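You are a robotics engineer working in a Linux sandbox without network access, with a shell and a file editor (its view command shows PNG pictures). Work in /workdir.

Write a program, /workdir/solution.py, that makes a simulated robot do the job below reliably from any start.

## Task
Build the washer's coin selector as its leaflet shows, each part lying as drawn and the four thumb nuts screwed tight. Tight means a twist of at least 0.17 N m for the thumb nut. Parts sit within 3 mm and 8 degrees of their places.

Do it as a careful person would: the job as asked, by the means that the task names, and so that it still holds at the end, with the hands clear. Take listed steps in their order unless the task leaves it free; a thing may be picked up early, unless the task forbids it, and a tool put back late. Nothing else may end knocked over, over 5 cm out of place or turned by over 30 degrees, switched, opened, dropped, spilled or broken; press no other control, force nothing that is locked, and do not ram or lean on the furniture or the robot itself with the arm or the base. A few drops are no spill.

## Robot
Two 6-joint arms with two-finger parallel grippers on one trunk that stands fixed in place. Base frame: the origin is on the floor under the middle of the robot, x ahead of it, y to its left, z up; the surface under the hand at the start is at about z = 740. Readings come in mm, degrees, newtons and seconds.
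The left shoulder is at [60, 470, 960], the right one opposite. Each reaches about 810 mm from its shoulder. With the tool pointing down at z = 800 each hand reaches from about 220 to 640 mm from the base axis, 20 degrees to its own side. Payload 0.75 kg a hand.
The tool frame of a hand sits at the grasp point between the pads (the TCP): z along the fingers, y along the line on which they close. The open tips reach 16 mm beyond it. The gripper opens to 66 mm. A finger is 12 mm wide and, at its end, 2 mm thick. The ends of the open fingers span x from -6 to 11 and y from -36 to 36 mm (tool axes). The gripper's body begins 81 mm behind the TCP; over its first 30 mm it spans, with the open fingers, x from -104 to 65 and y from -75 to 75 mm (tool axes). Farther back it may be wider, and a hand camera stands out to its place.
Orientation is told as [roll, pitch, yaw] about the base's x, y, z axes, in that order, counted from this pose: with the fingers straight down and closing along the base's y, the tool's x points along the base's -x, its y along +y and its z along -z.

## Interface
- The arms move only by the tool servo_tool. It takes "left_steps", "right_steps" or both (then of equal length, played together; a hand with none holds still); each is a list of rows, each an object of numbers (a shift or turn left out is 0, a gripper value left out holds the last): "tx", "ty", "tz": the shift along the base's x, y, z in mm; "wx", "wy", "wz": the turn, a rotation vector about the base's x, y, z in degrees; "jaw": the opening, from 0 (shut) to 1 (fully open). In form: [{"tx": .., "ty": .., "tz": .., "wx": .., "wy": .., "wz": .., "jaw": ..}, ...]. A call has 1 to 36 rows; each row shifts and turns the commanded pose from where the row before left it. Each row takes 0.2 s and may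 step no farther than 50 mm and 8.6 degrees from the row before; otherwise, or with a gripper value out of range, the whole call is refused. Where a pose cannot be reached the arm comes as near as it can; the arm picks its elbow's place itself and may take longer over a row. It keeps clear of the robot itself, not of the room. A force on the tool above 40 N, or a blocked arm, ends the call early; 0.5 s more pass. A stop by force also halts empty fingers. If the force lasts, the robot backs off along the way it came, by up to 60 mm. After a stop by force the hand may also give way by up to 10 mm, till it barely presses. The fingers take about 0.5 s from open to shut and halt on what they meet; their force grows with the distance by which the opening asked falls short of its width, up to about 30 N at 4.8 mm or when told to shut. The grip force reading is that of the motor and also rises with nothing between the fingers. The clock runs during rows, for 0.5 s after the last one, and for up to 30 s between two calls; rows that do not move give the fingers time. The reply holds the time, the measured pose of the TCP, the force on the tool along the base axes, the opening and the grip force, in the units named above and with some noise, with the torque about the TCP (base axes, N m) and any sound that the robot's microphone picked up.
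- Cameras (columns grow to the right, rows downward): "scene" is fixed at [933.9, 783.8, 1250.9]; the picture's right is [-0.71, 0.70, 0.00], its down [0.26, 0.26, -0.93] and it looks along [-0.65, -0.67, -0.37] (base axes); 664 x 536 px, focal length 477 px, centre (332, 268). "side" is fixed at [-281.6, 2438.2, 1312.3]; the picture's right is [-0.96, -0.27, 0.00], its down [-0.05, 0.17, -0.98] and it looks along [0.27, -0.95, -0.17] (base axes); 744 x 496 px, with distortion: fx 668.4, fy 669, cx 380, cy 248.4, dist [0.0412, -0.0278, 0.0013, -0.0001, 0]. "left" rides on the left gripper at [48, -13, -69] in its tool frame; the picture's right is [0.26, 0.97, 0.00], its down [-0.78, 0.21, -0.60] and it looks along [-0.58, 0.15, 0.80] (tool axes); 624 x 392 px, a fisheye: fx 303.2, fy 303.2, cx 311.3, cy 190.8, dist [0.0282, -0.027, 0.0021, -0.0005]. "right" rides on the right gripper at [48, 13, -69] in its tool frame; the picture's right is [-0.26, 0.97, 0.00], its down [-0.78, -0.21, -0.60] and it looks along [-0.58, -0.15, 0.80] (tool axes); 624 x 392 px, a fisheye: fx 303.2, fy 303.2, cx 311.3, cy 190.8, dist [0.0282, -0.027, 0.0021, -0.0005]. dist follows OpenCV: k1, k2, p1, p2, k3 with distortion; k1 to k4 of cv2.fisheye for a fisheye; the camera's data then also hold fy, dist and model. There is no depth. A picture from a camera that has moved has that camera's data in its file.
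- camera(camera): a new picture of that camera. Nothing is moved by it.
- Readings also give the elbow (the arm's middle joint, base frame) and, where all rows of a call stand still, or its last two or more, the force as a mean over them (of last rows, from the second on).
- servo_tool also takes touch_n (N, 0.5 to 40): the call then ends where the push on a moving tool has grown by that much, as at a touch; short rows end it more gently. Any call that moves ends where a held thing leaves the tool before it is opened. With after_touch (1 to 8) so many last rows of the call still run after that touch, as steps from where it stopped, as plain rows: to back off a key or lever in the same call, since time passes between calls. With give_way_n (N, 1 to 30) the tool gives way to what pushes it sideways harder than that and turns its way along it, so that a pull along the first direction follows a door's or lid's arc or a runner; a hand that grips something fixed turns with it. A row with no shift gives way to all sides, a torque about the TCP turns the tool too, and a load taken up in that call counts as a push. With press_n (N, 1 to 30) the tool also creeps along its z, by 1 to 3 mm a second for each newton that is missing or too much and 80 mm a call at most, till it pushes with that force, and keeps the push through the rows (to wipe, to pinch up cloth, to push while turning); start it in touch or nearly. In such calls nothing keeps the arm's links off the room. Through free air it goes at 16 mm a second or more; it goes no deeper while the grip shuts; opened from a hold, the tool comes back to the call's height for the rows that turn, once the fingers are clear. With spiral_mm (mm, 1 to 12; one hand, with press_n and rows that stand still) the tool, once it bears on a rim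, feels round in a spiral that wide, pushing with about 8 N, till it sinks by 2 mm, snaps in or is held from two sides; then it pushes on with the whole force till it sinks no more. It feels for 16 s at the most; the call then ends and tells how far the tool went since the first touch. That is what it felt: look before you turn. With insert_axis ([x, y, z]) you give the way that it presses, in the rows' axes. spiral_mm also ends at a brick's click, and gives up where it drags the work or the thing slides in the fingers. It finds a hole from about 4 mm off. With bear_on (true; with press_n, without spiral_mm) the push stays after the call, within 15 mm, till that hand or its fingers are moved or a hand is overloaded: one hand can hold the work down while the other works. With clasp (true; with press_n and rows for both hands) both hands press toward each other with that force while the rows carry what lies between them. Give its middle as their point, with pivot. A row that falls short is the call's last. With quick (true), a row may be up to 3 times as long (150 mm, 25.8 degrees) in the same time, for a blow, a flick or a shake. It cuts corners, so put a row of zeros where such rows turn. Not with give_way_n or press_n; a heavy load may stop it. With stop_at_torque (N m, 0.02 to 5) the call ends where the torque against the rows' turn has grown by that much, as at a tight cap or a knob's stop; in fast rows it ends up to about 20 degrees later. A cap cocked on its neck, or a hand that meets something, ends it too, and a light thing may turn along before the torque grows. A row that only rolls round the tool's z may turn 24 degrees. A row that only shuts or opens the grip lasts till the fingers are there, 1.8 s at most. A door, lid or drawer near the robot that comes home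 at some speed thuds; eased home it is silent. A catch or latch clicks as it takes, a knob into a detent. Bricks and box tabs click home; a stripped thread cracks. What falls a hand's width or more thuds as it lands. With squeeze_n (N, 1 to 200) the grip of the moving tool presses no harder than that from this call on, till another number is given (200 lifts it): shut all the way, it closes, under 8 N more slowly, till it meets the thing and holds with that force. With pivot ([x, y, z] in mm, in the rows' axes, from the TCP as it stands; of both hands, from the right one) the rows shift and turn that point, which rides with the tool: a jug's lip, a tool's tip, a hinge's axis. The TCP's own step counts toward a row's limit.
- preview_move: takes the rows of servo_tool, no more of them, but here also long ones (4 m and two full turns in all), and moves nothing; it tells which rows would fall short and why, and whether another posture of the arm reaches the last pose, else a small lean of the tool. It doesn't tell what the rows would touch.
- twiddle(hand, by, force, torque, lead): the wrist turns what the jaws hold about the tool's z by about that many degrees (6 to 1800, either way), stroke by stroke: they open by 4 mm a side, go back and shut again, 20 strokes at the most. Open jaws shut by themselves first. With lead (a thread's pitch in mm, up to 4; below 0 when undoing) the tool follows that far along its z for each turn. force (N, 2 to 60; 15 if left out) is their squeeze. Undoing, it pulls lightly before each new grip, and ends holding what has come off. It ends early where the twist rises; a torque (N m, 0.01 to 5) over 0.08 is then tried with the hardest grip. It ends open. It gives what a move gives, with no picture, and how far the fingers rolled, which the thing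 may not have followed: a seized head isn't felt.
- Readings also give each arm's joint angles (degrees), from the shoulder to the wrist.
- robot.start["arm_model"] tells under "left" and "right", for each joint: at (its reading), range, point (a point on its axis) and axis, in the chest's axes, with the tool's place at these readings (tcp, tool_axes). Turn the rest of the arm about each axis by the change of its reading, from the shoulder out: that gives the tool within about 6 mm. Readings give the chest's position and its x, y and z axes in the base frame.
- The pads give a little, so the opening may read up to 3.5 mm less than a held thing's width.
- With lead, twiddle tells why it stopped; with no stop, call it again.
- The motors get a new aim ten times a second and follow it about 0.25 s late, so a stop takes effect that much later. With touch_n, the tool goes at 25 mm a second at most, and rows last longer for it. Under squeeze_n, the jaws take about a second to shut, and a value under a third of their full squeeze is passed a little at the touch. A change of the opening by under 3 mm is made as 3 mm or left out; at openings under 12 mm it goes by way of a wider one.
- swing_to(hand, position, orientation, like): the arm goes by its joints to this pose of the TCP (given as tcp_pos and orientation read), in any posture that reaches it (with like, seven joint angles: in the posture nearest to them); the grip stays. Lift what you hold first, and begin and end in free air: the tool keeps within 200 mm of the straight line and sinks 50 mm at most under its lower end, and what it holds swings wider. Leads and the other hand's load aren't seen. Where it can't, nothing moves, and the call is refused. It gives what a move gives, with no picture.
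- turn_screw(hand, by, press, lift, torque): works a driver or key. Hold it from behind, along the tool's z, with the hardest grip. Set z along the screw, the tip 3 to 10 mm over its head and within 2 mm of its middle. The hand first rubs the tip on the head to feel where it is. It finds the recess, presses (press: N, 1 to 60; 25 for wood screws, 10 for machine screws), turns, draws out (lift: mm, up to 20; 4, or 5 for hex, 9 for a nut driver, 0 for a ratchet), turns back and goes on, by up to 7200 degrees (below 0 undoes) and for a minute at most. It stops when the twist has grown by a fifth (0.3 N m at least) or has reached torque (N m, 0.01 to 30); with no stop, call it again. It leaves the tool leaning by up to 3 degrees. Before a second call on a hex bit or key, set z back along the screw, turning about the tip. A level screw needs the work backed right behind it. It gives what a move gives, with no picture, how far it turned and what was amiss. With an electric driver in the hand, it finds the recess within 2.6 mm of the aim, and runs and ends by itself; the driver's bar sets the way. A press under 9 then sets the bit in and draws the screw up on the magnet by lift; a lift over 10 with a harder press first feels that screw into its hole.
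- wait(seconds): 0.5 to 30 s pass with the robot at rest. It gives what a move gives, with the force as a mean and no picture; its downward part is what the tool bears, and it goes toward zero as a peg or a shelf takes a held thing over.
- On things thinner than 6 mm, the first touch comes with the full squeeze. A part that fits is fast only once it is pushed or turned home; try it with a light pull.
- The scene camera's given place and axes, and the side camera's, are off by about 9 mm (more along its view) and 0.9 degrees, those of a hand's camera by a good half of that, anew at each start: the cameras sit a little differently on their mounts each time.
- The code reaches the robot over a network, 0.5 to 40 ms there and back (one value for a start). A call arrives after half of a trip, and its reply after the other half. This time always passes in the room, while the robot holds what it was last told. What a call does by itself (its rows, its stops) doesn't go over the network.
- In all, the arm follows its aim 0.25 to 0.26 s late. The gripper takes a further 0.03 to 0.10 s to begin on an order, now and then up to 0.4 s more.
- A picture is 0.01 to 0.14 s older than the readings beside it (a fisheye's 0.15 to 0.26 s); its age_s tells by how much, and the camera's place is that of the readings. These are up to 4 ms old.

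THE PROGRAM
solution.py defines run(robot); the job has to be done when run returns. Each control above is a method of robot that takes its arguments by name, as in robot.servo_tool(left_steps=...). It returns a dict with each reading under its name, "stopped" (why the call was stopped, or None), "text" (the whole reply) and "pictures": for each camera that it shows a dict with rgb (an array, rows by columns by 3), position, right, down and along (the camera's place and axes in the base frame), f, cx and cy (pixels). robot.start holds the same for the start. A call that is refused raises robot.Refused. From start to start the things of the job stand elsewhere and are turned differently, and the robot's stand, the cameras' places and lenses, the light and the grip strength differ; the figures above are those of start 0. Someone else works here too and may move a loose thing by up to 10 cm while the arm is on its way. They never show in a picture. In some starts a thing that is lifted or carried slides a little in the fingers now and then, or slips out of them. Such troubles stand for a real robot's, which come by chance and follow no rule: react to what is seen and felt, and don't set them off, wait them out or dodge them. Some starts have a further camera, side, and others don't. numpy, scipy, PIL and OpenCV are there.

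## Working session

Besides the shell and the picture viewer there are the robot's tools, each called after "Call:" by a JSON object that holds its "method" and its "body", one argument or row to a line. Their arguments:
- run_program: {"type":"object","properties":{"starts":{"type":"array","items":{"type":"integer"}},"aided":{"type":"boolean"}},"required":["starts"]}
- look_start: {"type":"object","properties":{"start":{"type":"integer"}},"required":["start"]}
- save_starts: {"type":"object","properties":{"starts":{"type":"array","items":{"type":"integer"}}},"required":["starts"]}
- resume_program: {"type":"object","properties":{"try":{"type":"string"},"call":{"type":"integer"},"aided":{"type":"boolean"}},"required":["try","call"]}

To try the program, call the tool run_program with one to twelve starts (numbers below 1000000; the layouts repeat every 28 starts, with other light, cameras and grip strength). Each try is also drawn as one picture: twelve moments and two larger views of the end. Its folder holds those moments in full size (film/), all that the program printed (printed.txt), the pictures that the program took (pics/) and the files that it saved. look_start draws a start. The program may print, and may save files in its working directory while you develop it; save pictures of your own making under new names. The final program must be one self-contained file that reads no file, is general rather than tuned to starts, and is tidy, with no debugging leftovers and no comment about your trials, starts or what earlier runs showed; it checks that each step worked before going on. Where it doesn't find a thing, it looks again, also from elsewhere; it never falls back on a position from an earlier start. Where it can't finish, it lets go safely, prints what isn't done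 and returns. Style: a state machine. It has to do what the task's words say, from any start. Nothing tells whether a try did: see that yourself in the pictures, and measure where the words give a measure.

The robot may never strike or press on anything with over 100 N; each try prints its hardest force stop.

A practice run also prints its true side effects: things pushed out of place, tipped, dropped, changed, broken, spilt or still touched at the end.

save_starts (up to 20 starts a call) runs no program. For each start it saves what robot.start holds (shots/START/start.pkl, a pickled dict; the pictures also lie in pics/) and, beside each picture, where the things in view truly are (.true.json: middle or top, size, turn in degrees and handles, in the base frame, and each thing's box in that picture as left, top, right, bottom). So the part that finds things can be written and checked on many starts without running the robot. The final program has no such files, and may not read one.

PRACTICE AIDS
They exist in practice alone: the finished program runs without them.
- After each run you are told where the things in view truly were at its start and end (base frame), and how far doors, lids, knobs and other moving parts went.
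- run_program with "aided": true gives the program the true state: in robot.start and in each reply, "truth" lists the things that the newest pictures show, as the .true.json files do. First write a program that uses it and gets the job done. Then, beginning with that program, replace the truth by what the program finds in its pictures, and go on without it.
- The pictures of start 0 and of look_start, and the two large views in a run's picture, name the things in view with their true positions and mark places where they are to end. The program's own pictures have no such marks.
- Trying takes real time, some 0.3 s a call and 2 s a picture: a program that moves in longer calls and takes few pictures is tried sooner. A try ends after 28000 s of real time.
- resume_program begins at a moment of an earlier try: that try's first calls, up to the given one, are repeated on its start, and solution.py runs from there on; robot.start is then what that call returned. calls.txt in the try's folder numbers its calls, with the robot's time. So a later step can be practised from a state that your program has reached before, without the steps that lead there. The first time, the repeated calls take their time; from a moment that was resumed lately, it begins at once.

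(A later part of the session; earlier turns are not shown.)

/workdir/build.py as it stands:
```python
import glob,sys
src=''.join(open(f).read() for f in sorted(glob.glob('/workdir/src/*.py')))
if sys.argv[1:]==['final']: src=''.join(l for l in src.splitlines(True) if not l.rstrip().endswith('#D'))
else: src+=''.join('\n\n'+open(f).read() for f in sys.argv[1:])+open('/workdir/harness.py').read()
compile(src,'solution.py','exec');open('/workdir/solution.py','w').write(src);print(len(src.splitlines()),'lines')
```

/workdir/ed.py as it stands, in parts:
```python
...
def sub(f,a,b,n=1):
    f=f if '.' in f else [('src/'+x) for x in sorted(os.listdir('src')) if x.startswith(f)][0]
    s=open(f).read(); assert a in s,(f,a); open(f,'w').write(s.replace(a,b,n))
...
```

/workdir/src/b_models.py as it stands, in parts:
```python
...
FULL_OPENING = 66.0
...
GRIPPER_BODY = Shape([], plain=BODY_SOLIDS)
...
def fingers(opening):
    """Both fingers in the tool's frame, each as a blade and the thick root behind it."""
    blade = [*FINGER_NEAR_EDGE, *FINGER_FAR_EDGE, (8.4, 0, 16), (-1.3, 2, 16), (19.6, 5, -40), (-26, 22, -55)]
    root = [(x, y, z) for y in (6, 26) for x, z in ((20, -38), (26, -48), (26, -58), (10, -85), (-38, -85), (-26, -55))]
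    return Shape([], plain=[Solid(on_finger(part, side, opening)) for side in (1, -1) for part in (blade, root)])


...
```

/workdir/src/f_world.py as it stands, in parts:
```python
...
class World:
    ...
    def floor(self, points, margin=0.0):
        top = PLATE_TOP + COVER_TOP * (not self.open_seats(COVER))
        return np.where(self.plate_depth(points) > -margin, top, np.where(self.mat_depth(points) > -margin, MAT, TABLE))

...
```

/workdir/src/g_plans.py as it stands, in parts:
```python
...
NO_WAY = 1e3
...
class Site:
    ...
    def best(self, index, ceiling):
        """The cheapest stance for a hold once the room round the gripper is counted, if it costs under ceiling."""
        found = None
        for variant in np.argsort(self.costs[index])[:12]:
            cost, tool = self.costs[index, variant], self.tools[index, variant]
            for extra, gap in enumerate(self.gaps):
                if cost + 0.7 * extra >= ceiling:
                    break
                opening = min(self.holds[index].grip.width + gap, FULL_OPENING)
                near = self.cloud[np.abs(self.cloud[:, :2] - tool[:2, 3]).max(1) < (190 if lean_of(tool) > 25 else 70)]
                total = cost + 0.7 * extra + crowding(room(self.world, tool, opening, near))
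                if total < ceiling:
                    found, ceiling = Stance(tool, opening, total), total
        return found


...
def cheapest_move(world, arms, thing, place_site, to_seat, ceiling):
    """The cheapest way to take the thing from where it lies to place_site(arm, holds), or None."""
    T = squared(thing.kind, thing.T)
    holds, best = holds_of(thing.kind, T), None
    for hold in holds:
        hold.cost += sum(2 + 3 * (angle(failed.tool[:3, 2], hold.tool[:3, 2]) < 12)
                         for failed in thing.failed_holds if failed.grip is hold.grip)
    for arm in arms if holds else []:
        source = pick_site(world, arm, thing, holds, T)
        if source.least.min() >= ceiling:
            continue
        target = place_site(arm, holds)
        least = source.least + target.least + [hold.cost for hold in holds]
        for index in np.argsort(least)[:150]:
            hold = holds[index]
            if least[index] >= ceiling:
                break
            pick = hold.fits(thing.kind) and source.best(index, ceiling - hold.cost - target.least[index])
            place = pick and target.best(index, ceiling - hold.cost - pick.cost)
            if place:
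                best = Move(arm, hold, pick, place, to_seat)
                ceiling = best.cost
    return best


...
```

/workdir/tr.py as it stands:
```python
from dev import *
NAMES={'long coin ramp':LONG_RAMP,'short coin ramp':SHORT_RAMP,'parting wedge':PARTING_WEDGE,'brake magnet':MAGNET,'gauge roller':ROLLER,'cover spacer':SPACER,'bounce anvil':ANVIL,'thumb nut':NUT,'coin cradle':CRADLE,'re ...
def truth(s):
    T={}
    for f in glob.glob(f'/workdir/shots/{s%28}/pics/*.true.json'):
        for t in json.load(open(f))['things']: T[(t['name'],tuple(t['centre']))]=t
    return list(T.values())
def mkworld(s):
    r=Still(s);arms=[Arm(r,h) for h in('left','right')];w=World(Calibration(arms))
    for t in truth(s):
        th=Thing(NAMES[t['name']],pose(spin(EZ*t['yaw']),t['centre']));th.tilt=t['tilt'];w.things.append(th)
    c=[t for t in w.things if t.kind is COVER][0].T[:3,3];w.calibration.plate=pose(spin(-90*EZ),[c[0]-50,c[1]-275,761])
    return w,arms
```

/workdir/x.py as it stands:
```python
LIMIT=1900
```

```bash
cd /workdir && cat ed.py && python3 - <<'EOF'
from ed import *
sub('g','''        found = None
        for variant in np.argsort(self.costs[index])[:12]:
            cost, tool = self.costs[index, variant], self.tools[index, variant]
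            for extra, gap in enumerate(self.gaps):
                if cost + 0.7 * extra >= ceiling:
                    break
                opening = min(self.holds[index].grip.width + gap, FULL_OPENING)
''','''        found, tools, width = None, self.tools[index], self.holds[index].grip.width
        corners = np.r_[GRIPPER_BODY.corners, fingers(round(width + min(self.gaps))).corners]
        lowest = (tools[:, 2, :3] @ corners.T).min(1) + tools[:, 2, 3]
        costs = self.costs[index] + NO_WAY * (lowest < self.world.floor(tools[:, :3, 3], -15) - 0.5)
        for variant in np.argsort(costs)[:12]:
            cost, tool = costs[variant], tools[variant]
            for extra, gap in enumerate(self.gaps):
                if cost + 0.7 * extra >= ceiling:
                    break
                opening = min(width + gap, FULL_OPENING)
''')
sub('g','for index in np.argsort(least)[:150]:','for index in np.argsort(least)[:250]:')
EOF
time python3 t8.py
```

```text
import os;os.chdir('/workdir')
def sub(f,a,b,n=1):
    f=f if '.' in f else [('src/'+x) for x in sorted(os.listdir('src')) if x.startswith(f)][0]
    s=open(f).read(); assert a in s,(f,a); open(f,'w').write(s.replace(a,b,n))
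def between(f,a,b,new):
    """replace from the start of a up to (not including) b"""
    f=f if '.' in f else [('src/'+x) for x in sorted(os.listdir('src')) if x.startswith(f)][0]
    s=open(f).read(); i=s.index(a); j=s.index(b,i+len(a)) if b else len(s); open(f,'w').write(s[:i]+new+s[j:])
0 (5s): 
1 (10s): cradle r27(20,10,w36)>[ 355 -230]s12T90 r23(30,48,w36)>[ 355 -230]s12T0 r1(10,10,w36)
2 (10s): wedge r38(32,52,w14)>[335   9]s38T0 l2(0,0,w24)
3 (7s): 
4 (11s): long ramp l16(32,30,w12)
5 (15s): 
6 (15s): 
7 (12s): wedge l24(35,52,w14)>[395 290]s38T180 l2(0,0,w24)
8 (12s): long ramp l25(32,30,w12)
9 (13s): roller r15(25,41,w18)>[ 335 -100]s24T180 l2(20,20,w18)
10 (9s): long ramp r12(28,25,w12)
11 (15s): cradle l25(40,52,w14)>[345 171]s38T0 l1(0,0,w25)
12 (11s): long ramp l21(25,27,w12)>[345 120]s12T0 l1(10,10,w12) | wedge l29(42,42,w22.9)>[365  10]s24T0 l2(0,0,w24)
13 (5s): 
14 (13s): lever r29(25,41,w58)>[355  60]s24T180 l2(5,5,w8) | spacer l15(45,33,w14)>[355 270]s12T180 l2(20,20,w14)
15 (13s): ASIDE nut [587.  19.] 6
16 (12s): 
17 (13s): long ramp r13(35,35,w12) | magnet l19(45,45,w16) | switch r23(26,14,w30)>[ 345 -220]s12T90 r21(30,36,w30)>[ 445 -340]s24T0 r1(10,10,w16) | lever r30(0,0,w8)>[ 435 -120]s0T0 l10(35,35,w8)
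18 (9s): long ramp r26(30,18,w12)>[ 395 -120]s12T0 l15(35,35,w12) | wedge l13(40,40,w22.9)
19 (5s): 
20 (5s): 
21 (7s): long ramp r36(35,35,w12)>[335 -90]s12T0 r2(20,20,w12)
22 (15s): wedge r12(40,40,w22.9) | lever r30(25,41,w58)>[ 435 -410]s24T180 r2(5,5,w8)
23 (12s): wedge r22(28,13,w24)>[305   0]s12T0 l2(0,0,w24)
24 (13s): ASIDE nut [580.  18.] 6
25 (9s): 
26 (12s): 
27 (4s): 
real	2m39.076s
user	4m43.347s
sys	0m5.166s
```

```bash
cd /workdir && cat mock.py | head -120 && (time timeout 560 python3 mock.py 0.05 5 14) 2>&1 | tail -20
```

```text
"""logic test: perfect arm, faked fits, random troubles"""
import t8,sys,random
from t8 import *
import dev
G=dev.__dict__
class Mock:
    class Refused(Exception): pass
    def __init__(s,n):
        s.start=Still(n).start;s.T={h:reading_pose(s.start,h) for h in('left','right')};s.w=dict(left=66.,right=66.);s.n=0;s.turn={}
    def true(s,h):
        sh=np.array([60,470*(1 if h=='left' else -1),960.]);q=backward(sh,s.T[h])
        return forward(sh,q-usual_lead(q,[a for a in s.job.arms if a.side==h][0].ways))[0]
    def reply(s,stopped=None):
        s.n+=1;r=dict(stopped=stopped,text='')
        for h in s.T:
            T=s.true(h);r.update({h+'_tcp_pos':T[:3,3],h+'_orientation':Rotation.from_matrix(T[:3,:3]@TOOL_DOWN).as_euler('xyz',degrees=True),h+'_grip_width':s.w[h],h+'_finger_force':20,h+'_joint angles':[0]*7,h+'_force':[0,0,0],h+'_wrist_torque':T[:3,2]*-(.35 if s.job.thing and s.job.thing.height<.2 else .06)})
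        return r
    def swing_to(s,hand,position,orientation,like):
        s.T[hand]=pose(Rotation.from_euler('xyz',orientation,degrees=True).as_matrix()@TOOL_DOWN,position);return s.reply()
    def servo_tool(s,**k):
        h='left' if 'left_steps' in k else 'right';j=s.job
        for row in k[h+'_steps']:
            st=np.array([row.get(a,0.) for a in Arm.ROW_KEYS]);assert np.linalg.norm(st[3:])<=50 and np.linalg.norm(st[:3])<=24;s.T[h]=nudged(s.T[h],st)
            if 'jaw' in row: s.w[h]=row['jaw']*66 or (23.5 if j.thing.seat is not None else j.move.hold.grip.width)
        if random.random()<P/10 and j.arm.load: s.w[h]=0
        return s.reply('force' if random.random()<P/40 or k.get('stop_at_torque')==.12 and j.thing.height<.3 else None)
    def camera(s,camera):
        a=[a for a in s.job.arms if a.side==camera][0];C=s.true(camera)@a.given_mount;s.n+=1
        return dict(pictures={camera:{**s.start['pictures'][camera],'position':C[:3,3],'right':C[:3,0],'down':C[:3,1],'along':C[:3,2]}})
P=float(sys.argv[1])
def fake(shape,pics,T,weights,spans=(),expected=None):
    T=T if expected is None else expected
    return Fit(T,.8 if random.random()>P else .1,.8,100,np.eye(6)*.01)
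G['fit_pose']=fake;Picture.best_shift=lambda s,shape,T,span:(.8,T);G['likeness']=lambda k,p,f:f.score;time.sleep=lambda t:0
G['search_plate']=lambda p,g,*a:fake(0,0,job.world.plate,0);G['guess_plate']=lambda p:(1,job.world.plate)
def stock(w,pics,near=None,with_plate=False):
    odd_map(w,pics,with_plate)
    for k in KINDS:
        if w.missing(k): sp=free_spots(w,job.arms,Thing(k,np.eye(4)))[0];w.things.append(Thing(k,pose(spin(-90*EZ),sp+EZ*k.half_height),.8))
    return []
G['take_stock']=stock
lines=[];G['note']=lambda *a:lines.append(' '.join(str(x) for x in a))
for n in map(int,sys.argv[2:]):
    random.seed(n);r=Mock(n);job=r.job=Job(r);w,_=full(n);w.calibration.arms=job.arms;job.world=w;w.calibration.add=lambda *a:0;job.arm=job.arms[0];t0=time.time()
    stock(w,[]);stock(w,[]);job.run(job.choose);print(n,r.n,round(time.time()-t0),Counter(l.split()[1] for l in lines if l[:2] in('==','! ')));lines.clear()
The coin selector is built.
5 743 24 Counter({'choose': 36, 'approach': 26, 'grasp': 25, 'carry': 23, 'check': 19, 'insert': 18, 'put_home': 18, 'nip_up': 8, 'nip': 8, 'set_down': 4, 'start_nut': 4, 'stroke': 4, 'turn_nut': 4, 'slipped': 2, 'slid?': 2, 'hindered': 2, 'give_up_hold': 2, 'give': 2, 'inspect': 2, 'search': 1, 'finish': 1})
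The coin selector is built.
14 803 23 Counter({'choose': 38, 'carry': 29, 'approach': 28, 'grasp': 26, 'insert': 23, 'check': 20, 'put_home': 18, 'nip_up': 8, 'nip': 8, 'slid?': 6, 'set_down': 5, 'start_nut': 4, 'stroke': 4, 'turn_nut': 4, 'slipped': 2, 'give_up_hold': 2, 'give': 2, 'inspect': 2, 'search': 1, 'hindered': 1, 'finish': 1})

real	0m47.560s
user	0m47.642s
sys	0m0.823s
```

```bash
cd /workdir && rm -rf src_bak4 && cp -r src src_bak4 && python3 build.py x.py && wc -l solution.py && df -h /workdir | tail -1 && du -sh runs
```

```text
2508 lines
2508 solution.py
/dev/vda        252G  5.8G   76G   8% /
3.9G	runs
```

Call:
{"method": "run_program", "body": {
  "starts": [0,3,7,8,9,11,15,22]
}}

```text
start 0: the program ran to its end; ended at 2164 s after 1259 calls; force stops 0; side effects: none; picture: runs/032_start0/film.png
truly, at the start (base frame, mm): long coin ramp middle [622.0, -208.0, 757.0], turned -151.0 degrees; short coin ramp middle [527.0, -339.0, 758.0], turned 58.0 degrees; parting wedge middle [331.0, -47.0, 758.0], turned 175.0 degrees; brake magnet middle [311.0, -103.0, 758.0], turned 92.0 degrees; gauge roller middle [374.0, -380.0, 758.0], turned -147.0 degrees; bounce anvil middle [355.0, -417.0, 758.0], turned 120.0 degrees; coin cradle middle [389.0, 5.0, 758.0], turned -87.0 degrees; return lever middle [559.0, -452.0, 758.0], turned -147.0 degrees; counting switch middle [468.0, -230.0, 758.0], turned 111.0 degrees; selector cover middle [540.0, 225.0, 776.0], turned -90.0 degrees; cover spacer middle [387.0, -83.0, 759.0], turned -69.0 degrees; cover spacer middle [293.0, -31.0, 759.0], turned -106.0 degrees; cover spacer middle [420.0, 240.0, 759.0], turned -90.0 degrees; cover spacer middle [481.0, 357.0, 759.0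], turned 135.0 degrees; thumb nut middle [315.0, 103.0, 757.0], turned -174.0 degrees; thumb nut middle [348.0, -119.0, 757.0], turned -95.0 degrees
truly, at the end (base frame, mm): long coin ramp middle [511.0, -16.0, 768.0], turned -104.0 degrees; short coin ramp middle [471.0, -88.0, 768.0], turned -72.0 degrees; parting wedge middle [436.0, -49.0, 768.0], turned -90.0 degrees; brake magnet middle [536.0, -56.0, 768.0], turned -64.0 degrees; gauge roller middle [513.0, -83.0, 768.0], turned 172.0 degrees; bounce anvil middle [495.0, -132.0, 768.0], turned 90.0 degrees; coin cradle middle [469.0, -27.0, 768.0], turned -90.0 degrees; return lever middle [475.0, 37.0, 768.0], turned -91.0 degrees; counting switch middle [438.0, -96.0, 768.0], turned -90.0 degrees; selector cover middle [484.0, -49.0, 788.0], turned -90.0 degrees; cover spacer middle [430.0, -133.0, 769.0], turned 113.0 degrees; cover spacer middle [536.0, -132.0, 769.0], turned 49.0 degrees; cover spacer middle [536.0, 34.0, 769.0], turned -62.0 degrees; cover spacer middle [430.0, 34.0, 769.0], turned -57.0 degrees; thumb nut middle [536.0, -132.0, 787.0], turned -125.0 degrees; thumb nut middle [430.0, -132.0, 787.0], turned -162.0 degrees
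The coin selector is built.
MB 367 calls 1259 real 3299 cpu 82

start 3: the program ran to its end; ended at 2236 s after 1314 calls; force stops 0; side effects: none; picture: runs/032_start3/film.png
truly, at the start (base frame, mm): long coin ramp middle [575.0, -198.0, 758.0], turned -74.0 degrees; short coin ramp middle [510.0, -510.0, 746.0], turned 176.0 degrees; parting wedge middle [327.0, -170.0, 758.0], turned 104.0 degrees; brake magnet middle [392.0, -271.0, 758.0], turned -93.0 degrees; gauge roller middle [548.0, -427.0, 758.0], turned -70.0 degrees; bounce anvil middle [595.0, -396.0, 758.0], turned -147.0 degrees; coin cradle middle [632.0, -159.0, 750.0], turned -69.0 degrees; return lever middle [427.0, -410.0, 758.0], turned 169.0 degrees; counting switch middle [371.0, -52.0, 758.0], turned -107.0 degrees; selector cover middle [540.0, 225.0, 776.0], turned -90.0 degrees; cover spacer middle [604.0, -60.0, 759.0], turned -84.0 degrees; cover spacer middle [377.0, 30.0, 759.0], turned -170.0 degrees; cover spacer middle [315.0, 292.0, 759.0], turned 80.0 degrees; cover spacer middle [431.0, 324.0, 759.0], turned -104.0 degrees; thumb nut middle [579.0, 88.0, 757.0], turned -111.0 degrees; thumb nut middle [307.0, 54.0, 757.0], turned 1.0 degrees
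truly, at the end (base frame, mm): long coin ramp middle [511.0, -17.0, 768.0], turned -104.0 degrees; short coin ramp middle [470.0, -88.0, 768.0], turned 108.0 degrees; parting wedge middle [435.0, -49.0, 768.0], turned -91.0 degrees; brake magnet middle [535.0, -56.0, 768.0], turned 132.0 degrees; gauge roller middle [511.0, -84.0, 768.0], turned -129.0 degrees; bounce anvil middle [493.0, -132.0, 768.0], turned 89.0 degrees; coin cradle middle [469.0, -27.0, 768.0], turned -91.0 degrees; return lever middle [476.0, 37.0, 768.0], turned -91.0 degrees; counting switch middle [438.0, -95.0, 768.0], turned -91.0 degrees; selector cover middle [482.0, -49.0, 788.0], turned -90.0 degrees; cover spacer middle [428.0, -131.0, 769.0], turned -7.0 degrees; cover spacer middle [534.0, -133.0, 769.0], turned -144.0 degrees; cover spacer middle [430.0, 34.0, 769.0], turned -57.0 degrees; cover spacer middle [536.0, 33.0, 769.0], turned -65.0 degrees; thumb nut middle [428.0, -132.0, 787.0], turned -128.0 degrees; thumb nut middle [534.0, -133.0, 787.0], turned -14.0 degrees
The coin selector is built.
MB 434 calls 1314 real 3334 cpu 76

start 7: the program ran to its end; ended at 328 s after 209 calls; force stops 0; side effects: none; picture: runs/032_start7/film.png
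truly, at the start (base frame, mm): long coin ramp middle [340.0, -104.0, 758.0], turned -5.0 degrees; short coin ramp middle [424.0, -272.0, 758.0], turned -91.0 degrees; parting wedge middle [636.0, 141.0, 746.0], turned -69.0 degrees; brake magnet middle [420.0, -205.0, 758.0], turned 129.0 degrees; gauge roller middle [385.0, -295.0, 758.0], turned -17.0 degrees; bounce anvil middle [543.0, -325.0, 758.0], turned 16.0 degrees; coin cradle middle [320.0, 174.0, 758.0], turned 170.0 degrees; return lever middle [319.0, -265.0, 758.0], turned -99.0 degrees; counting switch middle [591.0, -38.0, 758.0], turned -106.0 degrees; selector cover middle [540.0, 325.0, 776.0], turned -90.0 degrees; cover spacer middle [520.0, -83.0, 759.0], turned 99.0 degrees; cover spacer middle [582.0, 171.0, 759.0], turned 91.0 degrees; cover spacer middle [304.0, 322.0, 759.0], turned -84.0 degrees; cover spacer middle [396.0, 388.0, 759.0], turned -57.0 degrees; thumb nut middle [675.0, 306.0, 746.0], turned 154.0 degrees; thumb nut middle [297.0, 89.0, 757.0], turned 70.0 degrees
truly, at the end (base frame, mm): long coin ramp middle [340.0, -104.0, 758.0], turned -5.0 degrees; short coin ramp middle [424.0, -272.0, 758.0], turned -91.0 degrees; parting wedge middle [636.0, 141.0, 746.0], turned -69.0 degrees; gauge roller middle [385.0, -295.0, 758.0], turned -17.0 degrees; bounce anvil middle [543.0, -325.0, 758.0], turned 16.0 degrees; coin cradle middle [320.0, 174.0, 758.0], turned 170.0 degrees; return lever middle [319.0, -265.0, 758.0], turned -99.0 degrees; counting switch middle [591.0, -38.0, 758.0], turned -106.0 degrees; selector cover middle [540.0, 325.0, 776.0], turned -90.0 degrees; cover spacer middle [582.0, 171.0, 759.0], turned 91.0 degrees; cover spacer middle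 [396.0, 388.0, 759.0], turned -57.0 degrees; thumb nut middle [675.0, 306.0, 746.0], turned 154.0 degrees; thumb nut middle [297.0, 89.0, 757.0], turned 70.0 degrees; thumb nut middle [422.0, 322.0, 757.0], turned -152.0 degrees; thumb nut middle [411.0, 484.0, 757.0], turned -20.0 degrees
Not done: roller not fitted, short ramp not fitted, long ramp not fitted, anvil not fitted, magnet not fitted, wedge not fitted, switch not fitted, lever not fitted, cradle not fitted, spacer not fitted, spacer not fitted, spacer not fitted, spacer not fitted, cover not fitted, nut not fitted, nut not fitted, nut not fitted, nut not fitted
MB 317 calls 209 real 341 cpu 12

start 8: the program ran to its end; ended at 1720 s after 1064 calls; force stops 0; side effects: none; picture: runs/032_start8/film.png
truly, at the start (base frame, mm): long coin ramp middle [651.0, 148.0, 747.0], turned -119.0 degrees; short coin ramp middle [464.0, -345.0, 758.0], turned -15.0 degrees; parting wedge middle [294.0, -10.0, 758.0], turned 124.0 degrees; brake magnet middle [599.0, -142.0, 758.0], turned -115.0 degrees; gauge roller middle [417.0, -284.0, 758.0], turned 50.0 degrees; bounce anvil middle [573.0, -356.0, 758.0], turned -119.0 degrees; coin cradle middle [324.0, -210.0, 758.0], turned -79.0 degrees; return lever middle [347.0, -285.0, 758.0], turned 23.0 degrees; counting switch middle [497.0, -137.0, 758.0], turned -36.0 degrees; selector cover middle [540.0, 325.0, 776.0], turned -90.0 degrees; cover spacer middle [348.0, -36.0, 759.0], turned 27.0 degrees; cover spacer middle [604.0, 204.0, 759.0], turned 40.0 degrees; cover spacer middle [388.0, 346.0, 759.0], turned -177.0 degrees; cover spacer middle [451.0, 512.0, 746.0], turned -2.0 degrees; thumb nut middle [447.0, -95.0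, 757.0], turned -67.0 degrees; thumb nut middle [420.0, 209.0, 757.0], turned -164.0 degrees
truly, at the end (base frame, mm): long coin ramp middle [514.0, 83.0, 768.0], turned -104.0 degrees; short coin ramp middle [474.0, 12.0, 768.0], turned -72.0 degrees; parting wedge middle [438.0, 51.0, 768.0], turned -90.0 degrees; brake magnet middle [538.0, 44.0, 768.0], turned 83.0 degrees; gauge roller middle [515.0, 16.0, 768.0], turned -168.0 degrees; bounce anvil middle [498.0, -32.0, 768.0], turned -90.0 degrees; coin cradle middle [472.0, 73.0, 768.0], turned -91.0 degrees; return lever middle [477.0, 137.0, 768.0], turned -89.0 degrees; counting switch middle [441.0, 4.0, 768.0], turned -91.0 degrees; selector cover middle [490.0, 43.0, 807.0], turned -90.0 degrees; cover spacer middle [538.0, -33.0, 769.0], turned -13.0 degrees; cover spacer middle [538.0, 133.0, 769.0], turned 12.0 degrees; cover spacer middle [432.0, -33.0, 769.0], turned -103.0 degrees; thumb nut middle [447.0, -95.0, 757.0], turned -67.0 degrees; thumb nut middle [420.0, 209.0, 757.0], turned -164.0 degrees; thumb nut middle [315.0, 459.0, 757.0], turned -108.0 degrees
Not done: cover not fitted, nut not fitted, nut not fitted, nut not fitted, nut not fitted
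MB 385 calls 1064 real 2204 cpu 113

start 9: the program ran to its end; ended at 2742 s after 1551 calls; force stops 0; side effects: none; picture: runs/032_start9/film.png
truly, at the start (base frame, mm): long coin ramp middle [519.0, -134.0, 758.0], turned 26.0 degrees; short coin ramp middle [374.0, -313.0, 758.0], turned -131.0 degrees; parting wedge middle [336.0, 109.0, 758.0], turned 90.0 degrees; brake magnet middle [618.0, 122.0, 758.0], turned -152.0 degrees; gauge roller middle [635.0, -301.0, 749.0], turned -89.0 degrees; bounce anvil middle [541.0, -311.0, 758.0], turned -45.0 degrees; coin cradle middle [653.0, -123.0, 747.0], turned 63.0 degrees; return lever middle [448.0, -356.0, 758.0], turned 75.0 degrees; counting switch middle [318.0, -202.0, 758.0], turned -142.0 degrees; selector cover middle [540.0, 325.0, 776.0], turned -90.0 degrees; cover spacer middle [304.0, 282.0, 759.0], turned 17.0 degrees; cover spacer middle [353.0, 284.0, 759.0], turned 100.0 degrees; cover spacer middle [420.0, 340.0, 759.0], turned -90.0 degrees; cover spacer middle [374.0, 464.0, 759.0], turned -125.0 degrees; thumb nut middle [339.0, 37.0, 757.0], turned 5.0 degrees; thumb nut middle [298.0, 60.0, 757.0], turned 83.0 degrees
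truly, at the end (base frame, mm): long coin ramp middle [511.0, 81.0, 768.0], turned -104.0 degrees; short coin ramp middle [471.0, 11.0, 768.0], turned 107.0 degrees; parting wedge middle [436.0, 50.0, 768.0], turned -91.0 degrees; brake magnet middle [536.0, 43.0, 768.0], turned 57.0 degrees; gauge roller middle [513.0, 15.0, 768.0], turned -150.0 degrees; bounce anvil middle [494.0, -33.0, 768.0], turned -90.0 degrees; coin cradle middle [470.0, 72.0, 768.0], turned -90.0 degrees; return lever middle [475.0, 136.0, 768.0], turned -90.0 degrees; counting switch middle [438.0, 3.0, 768.0], turned -90.0 degrees; selector cover middle [482.0, 49.0, 788.0], turned 89.0 degrees; cover spacer middle [429.0, -33.0, 769.0], turned 116.0 degrees; cover spacer middle [537.0, 132.0, 769.0], turned 9.0 degrees; cover spacer middle [431.0, 132.0, 769.0], turned -57.0 degrees; cover spacer middle [535.0, -34.0, 769.0], turned -129.0 degrees; thumb nut middle [429.0, -34.0, 787.0], turned -172.0 degrees; thumb nut middle [535.0, -34.0, 787.0], turned -5.0 degrees
The coin selector is built.
MB 442 calls 1551 real 4127 cpu 139

start 11: the program ran to its end; ended at 2894 s after 1664 calls; force stops 9, the hardest at 40 N; side effects: none; picture: runs/032_start11/film.png
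truly, at the start (base frame, mm): long coin ramp middle [613.0, -177.0, 758.0], turned 89.0 degrees; short coin ramp middle [443.0, -272.0, 758.0], turned -45.0 degrees; parting wedge middle [564.0, -118.0, 758.0], turned -5.0 degrees; brake magnet middle [642.0, -161.0, 747.0], turned 76.0 degrees; gauge roller middle [426.0, -318.0, 758.0], turned -180.0 degrees; bounce anvil middle [485.0, -323.0, 758.0], turned -2.0 degrees; coin cradle middle [641.0, 121.0, 751.0], turned 114.0 degrees; return lever middle [338.0, -245.0, 758.0], turned -119.0 degrees; counting switch middle [465.0, -195.0, 758.0], turned -136.0 degrees; selector cover middle [540.0, 325.0, 776.0], turned -90.0 degrees; cover spacer middle [399.0, 307.0, 759.0], turned 115.0 degrees; cover spacer middle [294.0, 255.0, 759.0], turned -146.0 degrees; cover spacer middle [420.0, 340.0, 759.0], turned -90.0 degrees; cover spacer middle [401.0, 464.0, 759.0], turned -37.0 degrees; thumb nut middle [573.0, 192.0, 757.0], turned 55.0 degrees; thumb nut middle [355.0, 259.0, 757.0], turned 11.0 degrees
truly, at the end (base frame, mm): long coin ramp middle [514.0, 81.0, 768.0], turned 74.0 degrees; short coin ramp middle [471.0, 10.0, 768.0], turned 107.0 degrees; parting wedge middle [437.0, 49.0, 768.0], turned -93.0 degrees; brake magnet middle [537.0, 41.0, 768.0], turned 54.0 degrees; gauge roller middle [514.0, 14.0, 768.0], turned -60.0 degrees; bounce anvil middle [495.0, -34.0, 768.0], turned -91.0 degrees; coin cradle middle [471.0, 72.0, 768.0], turned -92.0 degrees; return lever middle [479.0, 135.0, 768.0], turned -91.0 degrees; counting switch middle [439.0, 4.0, 768.0], turned -91.0 degrees; selector cover middle [484.0, 48.0, 788.0], turned 89.0 degrees; cover spacer middle [433.0, 133.0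, 769.0], turned -167.0 degrees; cover spacer middle [535.0, -36.0, 769.0], turned 38.0 degrees; cover spacer middle [540.0, 130.0, 769.0], turned -168.0 degrees; cover spacer middle [430.0, -33.0, 769.0], turned -174.0 degrees; thumb nut middle [434.0, 133.0, 787.0], turned -36.0 degrees; thumb nut middle [430.0, -33.0, 787.0], turned -177.0 degrees
The coin selector is built.
MB 384 calls 1664 real 4372 cpu 129

start 15: the program ran to its end; ended at 2362 s after 1381 calls; force stops 0; side effects: none; picture: runs/032_start15/film.png
truly, at the start (base frame, mm): long coin ramp middle [642.0, -233.0, 753.0], turned -29.0 degrees; short coin ramp middle [507.0, -365.0, 758.0], turned 159.0 degrees; parting wedge middle [317.0, -8.0, 758.0], turned -132.0 degrees; brake magnet middle [388.0, -65.0, 758.0], turned 97.0 degrees; gauge roller middle [388.0, -374.0, 758.0], turned 121.0 degrees; bounce anvil middle [394.0, -449.0, 758.0], turned -163.0 degrees; coin cradle middle [563.0, -310.0, 758.0], turned -7.0 degrees; return lever middle [606.0, -397.0, 758.0], turned 124.0 degrees; counting switch middle [301.0, -151.0, 758.0], turned -73.0 degrees; selector cover middle [540.0, 225.0, 776.0], turned -90.0 degrees; cover spacer middle [446.0, 211.0, 759.0], turned -143.0 degrees; cover spacer middle [390.0, 47.0, 759.0], turned -172.0 degrees; cover spacer middle [295.0, 303.0, 759.0], turned -56.0 degrees; cover spacer middle [341.0, 368.0, 759.0], turned 82.0 degrees; thumb nut middle [587.0, 19.0, 757.0], turned -143.0 degrees; thumb nut middle [355.0, -105.0, 757.0], turned 92.0 degrees
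truly, at the end (base frame, mm): long coin ramp middle [509.0, -15.0, 768.0], turned 77.0 degrees; short coin ramp middle [470.0, -87.0, 768.0], turned 108.0 degrees; parting wedge middle [435.0, -49.0, 768.0], turned -90.0 degrees; brake magnet middle [535.0, -54.0, 768.0], turned -111.0 degrees; gauge roller middle [512.0, -82.0, 768.0], turned 109.0 degrees; bounce anvil middle [494.0, -130.0, 768.0], turned 91.0 degrees; coin cradle middle [468.0, -26.0, 768.0], turned -89.0 degrees; return lever middle [473.0, 38.0, 768.0], turned -89.0 degrees; counting switch middle [438.0, -95.0, 768.0], turned -90.0 degrees; selector cover middle [482.0, -49.0, 788.0], turned -90.0 degrees; cover spacer middle [429.0, -132.0, 769.0], turned 5.0 degrees; cover spacer middle [535.0, -131.0, 769.0], turned 112.0 degrees; cover spacer middle [534.0, 35.0, 769.0], turned 161.0 degrees; cover spacer middle [428.0, 35.0, 769.0], turned -37.0 degrees; thumb nut middle [536.0, -131.0, 787.0], turned 101.0 degrees; thumb nut middle [430.0, -132.0, 787.0], turned -33.0 degrees
The coin selector is built.
MB 379 calls 1381 real 3654 cpu 107

start 22: the program ran to its end; ended at 2329 s after 1374 calls; force stops 0; side effects: none; picture: runs/032_start22/film.png
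truly, at the start (base frame, mm): long coin ramp middle [611.0, -139.0, 758.0], turned -158.0 degrees; short coin ramp middle [502.0, -539.0, 758.0], turned 168.0 degrees; parting wedge middle [660.0, -76.0, 747.0], turned -18.0 degrees; brake magnet middle [585.0, -239.0, 758.0], turned -113.0 degrees; gauge roller middle [395.0, -473.0, 758.0], turned 36.0 degrees; bounce anvil middle [459.0, -463.0, 758.0], turned 100.0 degrees; coin cradle middle [529.0, -351.0, 758.0], turned 156.0 degrees; return lever middle [632.0, -475.0, 749.0], turned 82.0 degrees; counting switch middle [651.0, -282.0, 747.0], turned 67.0 degrees; selector cover middle [540.0, 125.0, 776.0], turned -90.0 degrees; cover spacer middle [589.0, -71.0, 759.0], turned 141.0 degrees; cover spacer middle [387.0, -171.0, 759.0], turned 141.0 degrees; cover spacer middle [288.0, 156.0, 759.0], turned -2.0 degrees; cover spacer middle [391.0, 310.0, 746.0], turned 1.0 degrees; thumb nut middle [313.0, -250.0, 757.0], turned -135.0 degrees; thumb nut middle [323.0, -151.0, 757.0], turned -108.0 degrees
truly, at the end (base frame, mm): long coin ramp middle [506.0, -119.0, 768.0], turned -103.0 degrees; short coin ramp middle [468.0, -190.0, 768.0], turned 109.0 degrees; parting wedge middle [433.0, -153.0, 768.0], turned -89.0 degrees; brake magnet middle [532.0, -157.0, 768.0], turned -51.0 degrees; gauge roller middle [510.0, -185.0, 768.0], turned 85.0 degrees; bounce anvil middle [493.0, -234.0, 768.0], turned 90.0 degrees; coin cradle middle [465.0, -130.0, 768.0], turned -90.0 degrees; return lever middle [470.0, -65.0, 768.0], turned -89.0 degrees; counting switch middle [436.0, -199.0, 768.0], turned -89.0 degrees; selector cover middle [480.0, -152.0, 788.0], turned 91.0 degrees; cover spacer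 middle [530.0, -68.0, 769.0], turned -144.0 degrees; cover spacer middle [428.0, -236.0, 769.0], turned -153.0 degrees; cover spacer middle [425.0, -70.0, 769.0], turned 167.0 degrees; cover spacer middle [534.0, -233.0, 769.0], turned -119.0 degrees; thumb nut middle [535.0, -234.0, 787.0], turned -129.0 degrees; thumb nut middle [429.0, -236.0, 787.0], turned -105.0 degrees
The coin selector is built.
MB 343 calls 1374 real 3594 cpu 102
```

```bash
cd /workdir && cat dg.py && python3 dg.py 032 | cut -c1-260 | head -230
```

```text
"""dg.py run_prefix...: compact digest"""
import sys,glob,re,os
import numpy as np
def nums(s): return [float(x) for x in re.findall(r'-?\d+\.?\d*',s)]
for d in [d for a in sys.argv[1:] for d in sorted(glob.glob('/workdir/runs/'+a+'*'))]:
    out=[];last=None
    for l in open(d+'/notes.txt'):
        m=re.match(r'\[(\d+)\] +(.*)',l)
        if not m: out.append('\n'+l.strip()[:150]);continue
        n,t=int(m[1]),m[2]
        if t.startswith('plan'):
            k=re.match(r'plan (.*) (left|right) cost (\S+) (\w+) leans (\S+) (\S+)',t);out.append(f"|{n} {k[1].replace(' ','')[:6]} {k[2][0].upper()}{'>' if k[4]=='relay' else ''}{float(k[5]):.0f}/{float(k[6]):.0f}")
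        elif t.startswith(('peck','! peck')): v=nums(t);out.append(f"{'P' if t[0]=='!' else 'p'}{v[-2]-v[-1]:.0f}"+('' if v[-2]-v[-1]<-2.2 else f"({np.hypot(v[-3],v[-4]):.1f})"))
        elif t.startswith(('CHECK','INSPECT')):
            v=nums(t);sc=v[-7];far=abs(v[-1]-6*('nut' in t and t[0]=='C'))>1.5 or np.hypot(v[-2],v[-3])>1.2 or np.linalg.norm(v[-6:-3])>3.5
            if t[0]=='C' or far or sc<.4: out.append(t[0]+(t.split()[1][:4] if t[0]=='I' else '')+f"{sc:.2f}"[1:]+(f"(z{v[-1]:.1f},xy{np.hypot(v[-2],v[-3]):.1f},a{np.linalg.norm(v[-6:-3]):.0f})" if far else ''))
        elif t.startswith('! slid?'): v=nums(t);out.append('SLID' if v[1]>v[0]+.12 else f's{v[0]:.1f}')
        elif t.startswith('grip'):
            v=nums(t)
            if not -4<v[0]-v[1]<2.5: out.append(f'GRIP{v[0]:.0f}/{v[1]:.0f}')
        elif t.startswith('seen') and nums(t)[0]<.5: out.append(f'seen{nums(t)[0]:.2f}')
        elif t.startswith('near') and nums(t)[0]<.45: out.append(f'near{nums(t)[0]:.2f}')
        elif t.startswith('>>') and 'torque' in t: out.append('TQ')
        elif t.startswith('>>'): out.append(f'[{n} {t[3:75]}]')
        elif t.startswith('!'): out.append(f'[{n}{t[:100]}]')
        elif t.startswith('== ') and t.split()[1] not in('choose','approach','grasp','carry','insert','check','put_home','start_nut','nip_up','doubt_nut','give_up_hold'): out.append(t.split()[1].upper()[:7])
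        elif t.startswith(('stop','Trace')): out.append(t[:30])
    s=re.sub(r'\b(\S+)( \1(?= |$))+',lambda m:f"{m[1]}x{len(m[0].split())}",' '.join(out));print(os.path.basename(d),f'({n})',s,'\n')
032_start0 (1257) SURVEY SEARCH |75 roller R5/5 p-4 C.81 |107 shortr R0/0 p-4 C.91 |145 longra R>17/19 SLID SET_DOW |165 longra R20/20 p-6 C.88 |200 anvil R0/0 p-4 C.74 |235 magnet R15/15 p-4 C.65 |264 wedge R0/0 p-4 C.85 |290 switch R0/0 p-1(0.9) p-7 C.75 |31

032_start11 (1662) SURVEY SEARCH |114 roller R24/25 p0(0.6) p-0(0.2) P-1(0.6) P-1(0.4) P-1(0.6) [169 servo_tool the right tool went since the first touch: [-0.9, -0.5, -9.3]] P-10 C.76 |177 shortr R20/20 SLID p-4 C.92 |216 longra R>16/15 SET_DOW |236 longra L1

032_start15 (1379) SURVEY SEARCH |75 roller R5/5 p-4 C.80 |114 shortr R0/0 p-5 C.88 |143 longra R>26/24 SET_DOW |163 longra R15/15 p-4 C.87 |201 anvil R0/0 p-4 C.80 |237 magnet R14/15 SLID p-4 C.59 |272 wedge R0/1 near0.17 [278! give up hold] |280 wedge R0/0 s

032_start22 (1372) SURVEY SEARCH |75 roller R0/0 p-4 C.80 |104 shortr R0/0 seen0.05 SEARCH |112 shortr R5/5 SLID p-4 C.88 |150 longra R20/20 SLID p-4 C.86 |188 anvil R0/0 p-3 C.77 |217 magnet R0/1 SLID p-2(1.0) p-2(0.9) P-2(0.8) P-2(0.9) P-2 C.70 |274 wedge R4

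032_start3 (1312) SURVEY |71 roller R5/5 p-5 C.83 |103 shortr R>25/42 SET_DOW |123 shortr R0/0 SLID p-4 C.87 |158 longra R20/20 p-5 C.86 |191 anvil R5/5 p-1(2.1) p-2(1.4) P-1(1.9) P-6 C.80 |251 magnet R15/15 p-3 C.66 |286 wedge R0/0 p-4 C.83 |315 switch R0/0 p

032_start7 (207) SURVEYx4 FINISH 

032_start8 (1062) SURVEY |71 roller R24/24 p-2(1.1) p-9 C.88 |108 shortr R15/15 p-4 C.94 |139 longra L28/26 SLID p-4 C.94 |172 anvil R15/15 p-4 C.89 |211 magnet R36/35 P0(1.0) P0(1.8) P0(2.0) [254 servo_tool the right tool went since the first touch: [-0.5, 0.

032_start9 (1549) SURVEY SEARCHx2 |79 roller R>25/40 SET_DOW |99 roller L20/20 SLID p-0(0.2) p-1(0.9) P-10 C.89 |146 shortr R15/15 SLID p-4 C.93 |177 longra R>0/0 SET_DOW |197 longra L10/10 seen0.06 SEARCH |209 longra L25/24 p-5 C.84 |242 anvil R15/15 p-5 C.79
```

```bash
cd /workdir && cat runs/032_start7/notes.txt | cut -c1-200 | head -90; cat src/h_finding.py | sed -n 1,125p
```

```text
[0] == survey  
[19] mount left [ 0.23 -0.01 -0.05  0.01 -0.8   0.75] 0.98
[35] mount right [ 0.01 -0.03 -0.59  2.46 -1.6   1.68] 0.99
[37]   plate 0.53 879 [ 1.4   0.5  -5.09  7.36 -2.43 -0.93]
[39]   plate 0.61 768 [ 0.4   0.56  0.16 -0.93  0.33 -0.28]
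[41]   plate 0.63 707 [ 0.38  0.21  0.06 -0.03 -1.71  0.39]
[43]   plate 0.60 870 [ 0.31 -0.1   0.19  0.74 -0.96  0.44]
[45]   plate 0.65 588 [-0.1  -0.14  0.01  0.87  0.31 -0.55]
[55]   plate 0.59 780 [ 0.54 -1.85  3.   -5.47  9.62  3.07]
[57]   plate 0.61 721 [-0.15  0.01 -0.07  0.57 -0.94  0.66]
[59]   plate 0.62 806 [ 0.33 -0.19  0.2   0.08 -0.76 -0.02]
[61]   plate 0.62 818 [ 0.07  0.06  0.09 -0.46  0.28  0.03]
[63]   plate 0.62 702 [-0.    0.04 -0.04 -0.08 -0.11  0.02]
[71] mat (324.99993896484375, 429.99993896484375) 0.37 [ 448.34 -193.22  751.01] -90.65
[71] == survey  right
[87] mount left [ 0.21 -0.03 -0.07 -0.02 -0.79  0.8 ] 0.98
[103] mount right [ 0.01 -0.04 -0.6   2.45 -1.6   1.67] 0.98
[105]   plate 0.63 864 [ 0.12  0.09  4.16 -2.98  8.37  0.11]
[107]   plate 0.63 766 [ 0.15  0.06 -0.03  0.08 -0.22 -0.19]
[109]   plate 0.59 684 [ 0.19  0.41 -0.07  0.03  0.1   0.23]
[111]   plate 0.66 870 [ 0.13 -0.03  0.08 -0.11  0.1   0.11]
[113]   plate 0.64 605 [-0.18 -0.25 -0.05 -0.11 -0.14 -0.68]
[123]   plate 0.59 786 [-0.04 -0.11 -0.09  0.17  0.2  -0.12]
[125]   plate 0.61 713 [-0.03  0.06 -0.03  0.15 -0.52  0.47]
[127]   plate 0.62 800 [-0.01 -0.01  0.07 -0.18 -0.24  0.12]
[129]   plate 0.62 808 [ 0.05 -0.02  0.   -0.12  0.06 -0.1 ]
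[131]   plate 0.61 709 [ 0.05 -0.01 -0.01  0.1   0.02 -0.08]
[139] mat (622.5119018554688, 328.45843505859375) 0.46 [449.51 -95.17 751.01] -90.63
[139] == survey  right
[155] mount left [ 0.2  -0.04 -0.07 -0.01 -0.8   0.74] 0.98
[171] mount right [ 0.01 -0.03 -0.6   2.45 -1.6   1.68] 0.98
[173]   plate 0.60 882 [ 0.07  0.05 -0.78  0.02 -1.21  0.37]
[175]   plate 0.61 767 [ 0.    0.   -0.03  0.16 -0.02 -0.38]
[177]   plate 0.57 676 [ 0.16  0.37 -0.07  0.18 -0.05  0.13]
[179]   plate 0.66 872 [ 0.12  0.03  0.02  0.01 -0.19  0.11]
[181]   plate 0.65 600 [-0.14 -0.06 -0.03 -0.04 -0.01 -0.47]
[191]   plate 0.59 787 [ 0.04 -0.03 -0.01  0.08  0.11 -0.2 ]
[193]   plate 0.62 713 [ 0.    0.03 -0.03 -0.    0.16  0.52]
[195]   plate 0.61 797 [ 0.12 -0.21  0.16 -0.23 -0.16  0.02]
[197]   plate 0.62 830 [-0.02 -0.04 -0.02  0.11  0.09 -0.24]
[199]   plate 0.61 705 [ 0.02  0.03 -0.04  0.13  0.14 -0.05]
[207] mat (614.9998779296875, 329.99993896484375) 0.46 [449.51 -96.72 751.01] -90.62
[207] == survey  right
[207] == finish  right


# ------------------------------------------------------------------------------------------------ finding things

def green_picture(picture):
    """The picture with nothing in it but the borders of green areas."""
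    green = np.clip(greenness(picture.smooth) / 0.08, -1, 1)[..., None] * np.full(3, 60.0) + 128
    return Picture({**picture.data, "rgb": np.uint8(green)}, picture.camera, picture.blockers)


def find_mat(pictures):
    """The mat's pose from pictures that show all of it, or None."""
    points = level_grid(pose(t=(0, 0, MAT)), np.arange(100, 900, 5.0), np.arange(-850, 850, 5.0))
    votes = np.zeros(points.shape[:2])
    for picture in pictures:
        rgb, seen = top_view(picture, points)
        votes += np.sign(greenness(rgb) - 0.02) * seen / np.linalg.norm(points - picture.eye, axis=2) ** 4
    _, labels, stats, _ = cv2.connectedComponentsWithStats(cv2.morphologyEx(np.uint8(votes > 0), cv2.MORPH_OPEN, np.ones((5, 5))))
    if len(stats) < 2:
        return None
    patch = points[labels == 1 + stats[1:, cv2.CC_STAT_AREA].argmax()]
    centre, sides, turn = cv2.minAreaRect(patch[:, :2].astype(np.float32))
    turn = (turn + 90 * (sides[1] > sides[0])) % 180 - 180
    fit = fit_pose(MAT_GREEN, [green_picture(picture) for picture in pictures], pose(spin(turn * EZ), (*centre, MAT)),
                   stiffness([0.02, 0.02, 2], [10, 10, 0.1]), (16, 10, 6, 4))
    note("mat", sides, fit.score, fit.T[:3, 3], heading(fit.T[:, 0]))  #D
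    return fit.T if np.abs(np.sort(sides)[::-1] - 2 * MAT_HALF).max() < 60 else None


def find_leaflet(mat, pictures):
    """The pose of the leaflet on its easel behind the mat, or None."""
    guesses = [mat @ pose(spin(turn * EZ) @ spin(LEAFLET_SLOPE * EX), (u, 235, -7))
               for u in range(-200, 201, 40) for turn in (-5, 0, 5)]
    prior = stiffness([0.1, 0.1, 4], [20, 20, 0.5])
    best = max((fit_pose(LEAFLET, pictures, guess, prior, (28, 16, 8, 4, 2)) for guess in guesses), key=lambda fit: fit.score)
    note("leaflet", best.score, (inverse(mat) @ best.T)[:3, 3], heading((inverse(mat) @ best.T)[:, 0]))  #D
    return best.T if best.score > 0.25 else None


CELL = 1.5
BENCH_US, BENCH_VS = np.arange(-560, 560, CELL), np.arange(-203, 275, CELL)


def colour_gap(rgb, ground):
    """How much colours differ from a ground colour, in hue and in brightness; 1 is a clear difference."""
    ratio = np.log((rgb + 25) / (ground + 25.0))
    light = ratio.mean(-1, keepdims=True)
    return np.linalg.norm(ratio - light, axis=-1) / 0.12, np.abs(light[..., 0]) / 0.35


def oddness(rgb, on_green):
    """From 0 to 1: how much each colour of a top view differs from its surroundings, unless it runs on in a line."""
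    image = np.uint8(np.clip(rgb, 0, 255))
    grounds = [cv2.medianBlur(image, 35)]
    for axis in (0, 1):
        index = np.clip(np.arange(0, image.shape[axis], 3) + np.arange(-56, 57, 7)[:, None], 0, image.shape[axis] - 1)
        grounds.append(cv2.resize(np.median(np.take(image, index, axis), axis), image.shape[1::-1]))
    odd = np.min([np.hypot(*colour_gap(rgb, ground)) for ground in grounds], axis=0)
    if on_green.sum() > 2000:
        unlike_mat = 1.3 * colour_gap(rgb, np.median(rgb[on_green], axis=0))[0]
        odd = np.where(on_green, np.maximum(np.minimum(odd, unlike_mat), np.minimum(unlike_mat, 1 - greenness(rgb) / 0.04)), odd)
    return odd ** 4 / (1 + odd ** 4)


def odd_map(world, pictures, with_plate):
    """The bench's grid of points, and how odd they look in the pictures that show them best."""
    points = level_grid(shifted(world.mat, 3 * EZ), BENCH_US, BENCH_VS)
    on_plate = world.plate_depth(points) > 0
    points[on_plate, 2] = world.floor(points[on_plate]) + (7 if with_plate else 0)
    green = (world.mat_depth(points) > 10) & ~on_plate
    total, weights = np.zeros(green.shape), np.full(green.shape, 1e-9)
    fixed = [(shape, T, 3.0) for shape, T in world.walls()] + [(BATTENS, world.mat, 3.0), (PLATE_BLOCK, world.plate, 4.0)]
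    for picture in pictures:
        foot = carry(inverse(world.mat), picture.eye)
        window = np.ix_(np.abs(BENCH_US - foot[0]) < 240, np.abs(BENCH_VS - foot[1]) < 280)
        rgb, seen = top_view(picture.placed(picture.camera, picture.blockers + fixed), points[window])
        weight = seen * (200 / np.linalg.norm(points[window] - picture.eye, axis=2)) ** 8
        total[window] += oddness(rgb, seen & green[window]) * weight
        weights[window] += weight
    return points, total / weights * (weights > 0.003)


def odd_places(points, odd):
    """The middles of the odd patches, the oddest first."""
    solid = cv2.morphologyEx(cv2.GaussianBlur(odd, (0, 0), 1.5), cv2.MORPH_OPEN, np.ones((4, 4)))
    places = []
    while solid.max() > 0.22 and len(places) < 60:
        peak = np.unravel_index(solid.argmax(), solid.shape)
        labels = cv2.connectedComponents(np.uint8(solid > 0.5 * solid[peak]))[1]
        patch = (labels == labels[peak]) & (np.linalg.norm(points - points[peak], axis=2) < 70)
        places.append(points[patch].mean(0))
        solid[cv2.dilate(np.uint8(patch), np.ones((7, 7))) > 0] = 0
    return places


def along_ray(picture, T, z):
    """T, slid along the camera's line of sight to the height z."""
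    way = T[:3, 3] - picture.eye
    return pose(T[:3, :3], picture.eye + way * (z - picture.eye[2]) / way[2])


def supports(world, kind, place, upright):
    """The floors that a part at this place may rest on, each with a tilt that an edge under it may give it."""
    level = np.eye(3)
    if kind is COVER:
        return [(MAT + 14, level), (MAT, level)]
    depth, hinge_line = world.mat_depth(place), np.cross(EZ, world.outward(place))
    found = [(MAT, level)] * int(depth > -9) + [(TABLE, level)] * int(depth < 3)
    if upright and -kind.shape.reach - 3 < depth < 8:
        found += [(TABLE, spin(hinge_line * tilt)) for tilt in (16, 30)]
    depth = world.plate_depth(place)
    if depth > -kind.shape.reach:
        top = float(world.floor(place, kind.shape.reach))
        tilts = [spin(spin(EZ * turn) @ EX * 22) for turn in range(0, 360, 60)]
        found = found * int(depth < 3) + [(top, level)] + [(top if depth > 0 else MAT, tilt) for tilt in tilts]
    return found


def candidates(world, kind, picture, place, span_mm, rests):
    """Poses of a part of this kind near the place that match the picture, the best first, as (score, pose)."""
    span = int(span_mm * picture.focal[0] / np.linalg.norm(place - picture.eye))
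    found = []
    for up in rests:
        for floor, tilt in supports(world, kind, place, up[2] > 0.99):
            for R in attitudes(kind, up, min(15, 190 / kind.shape.reach)):
```

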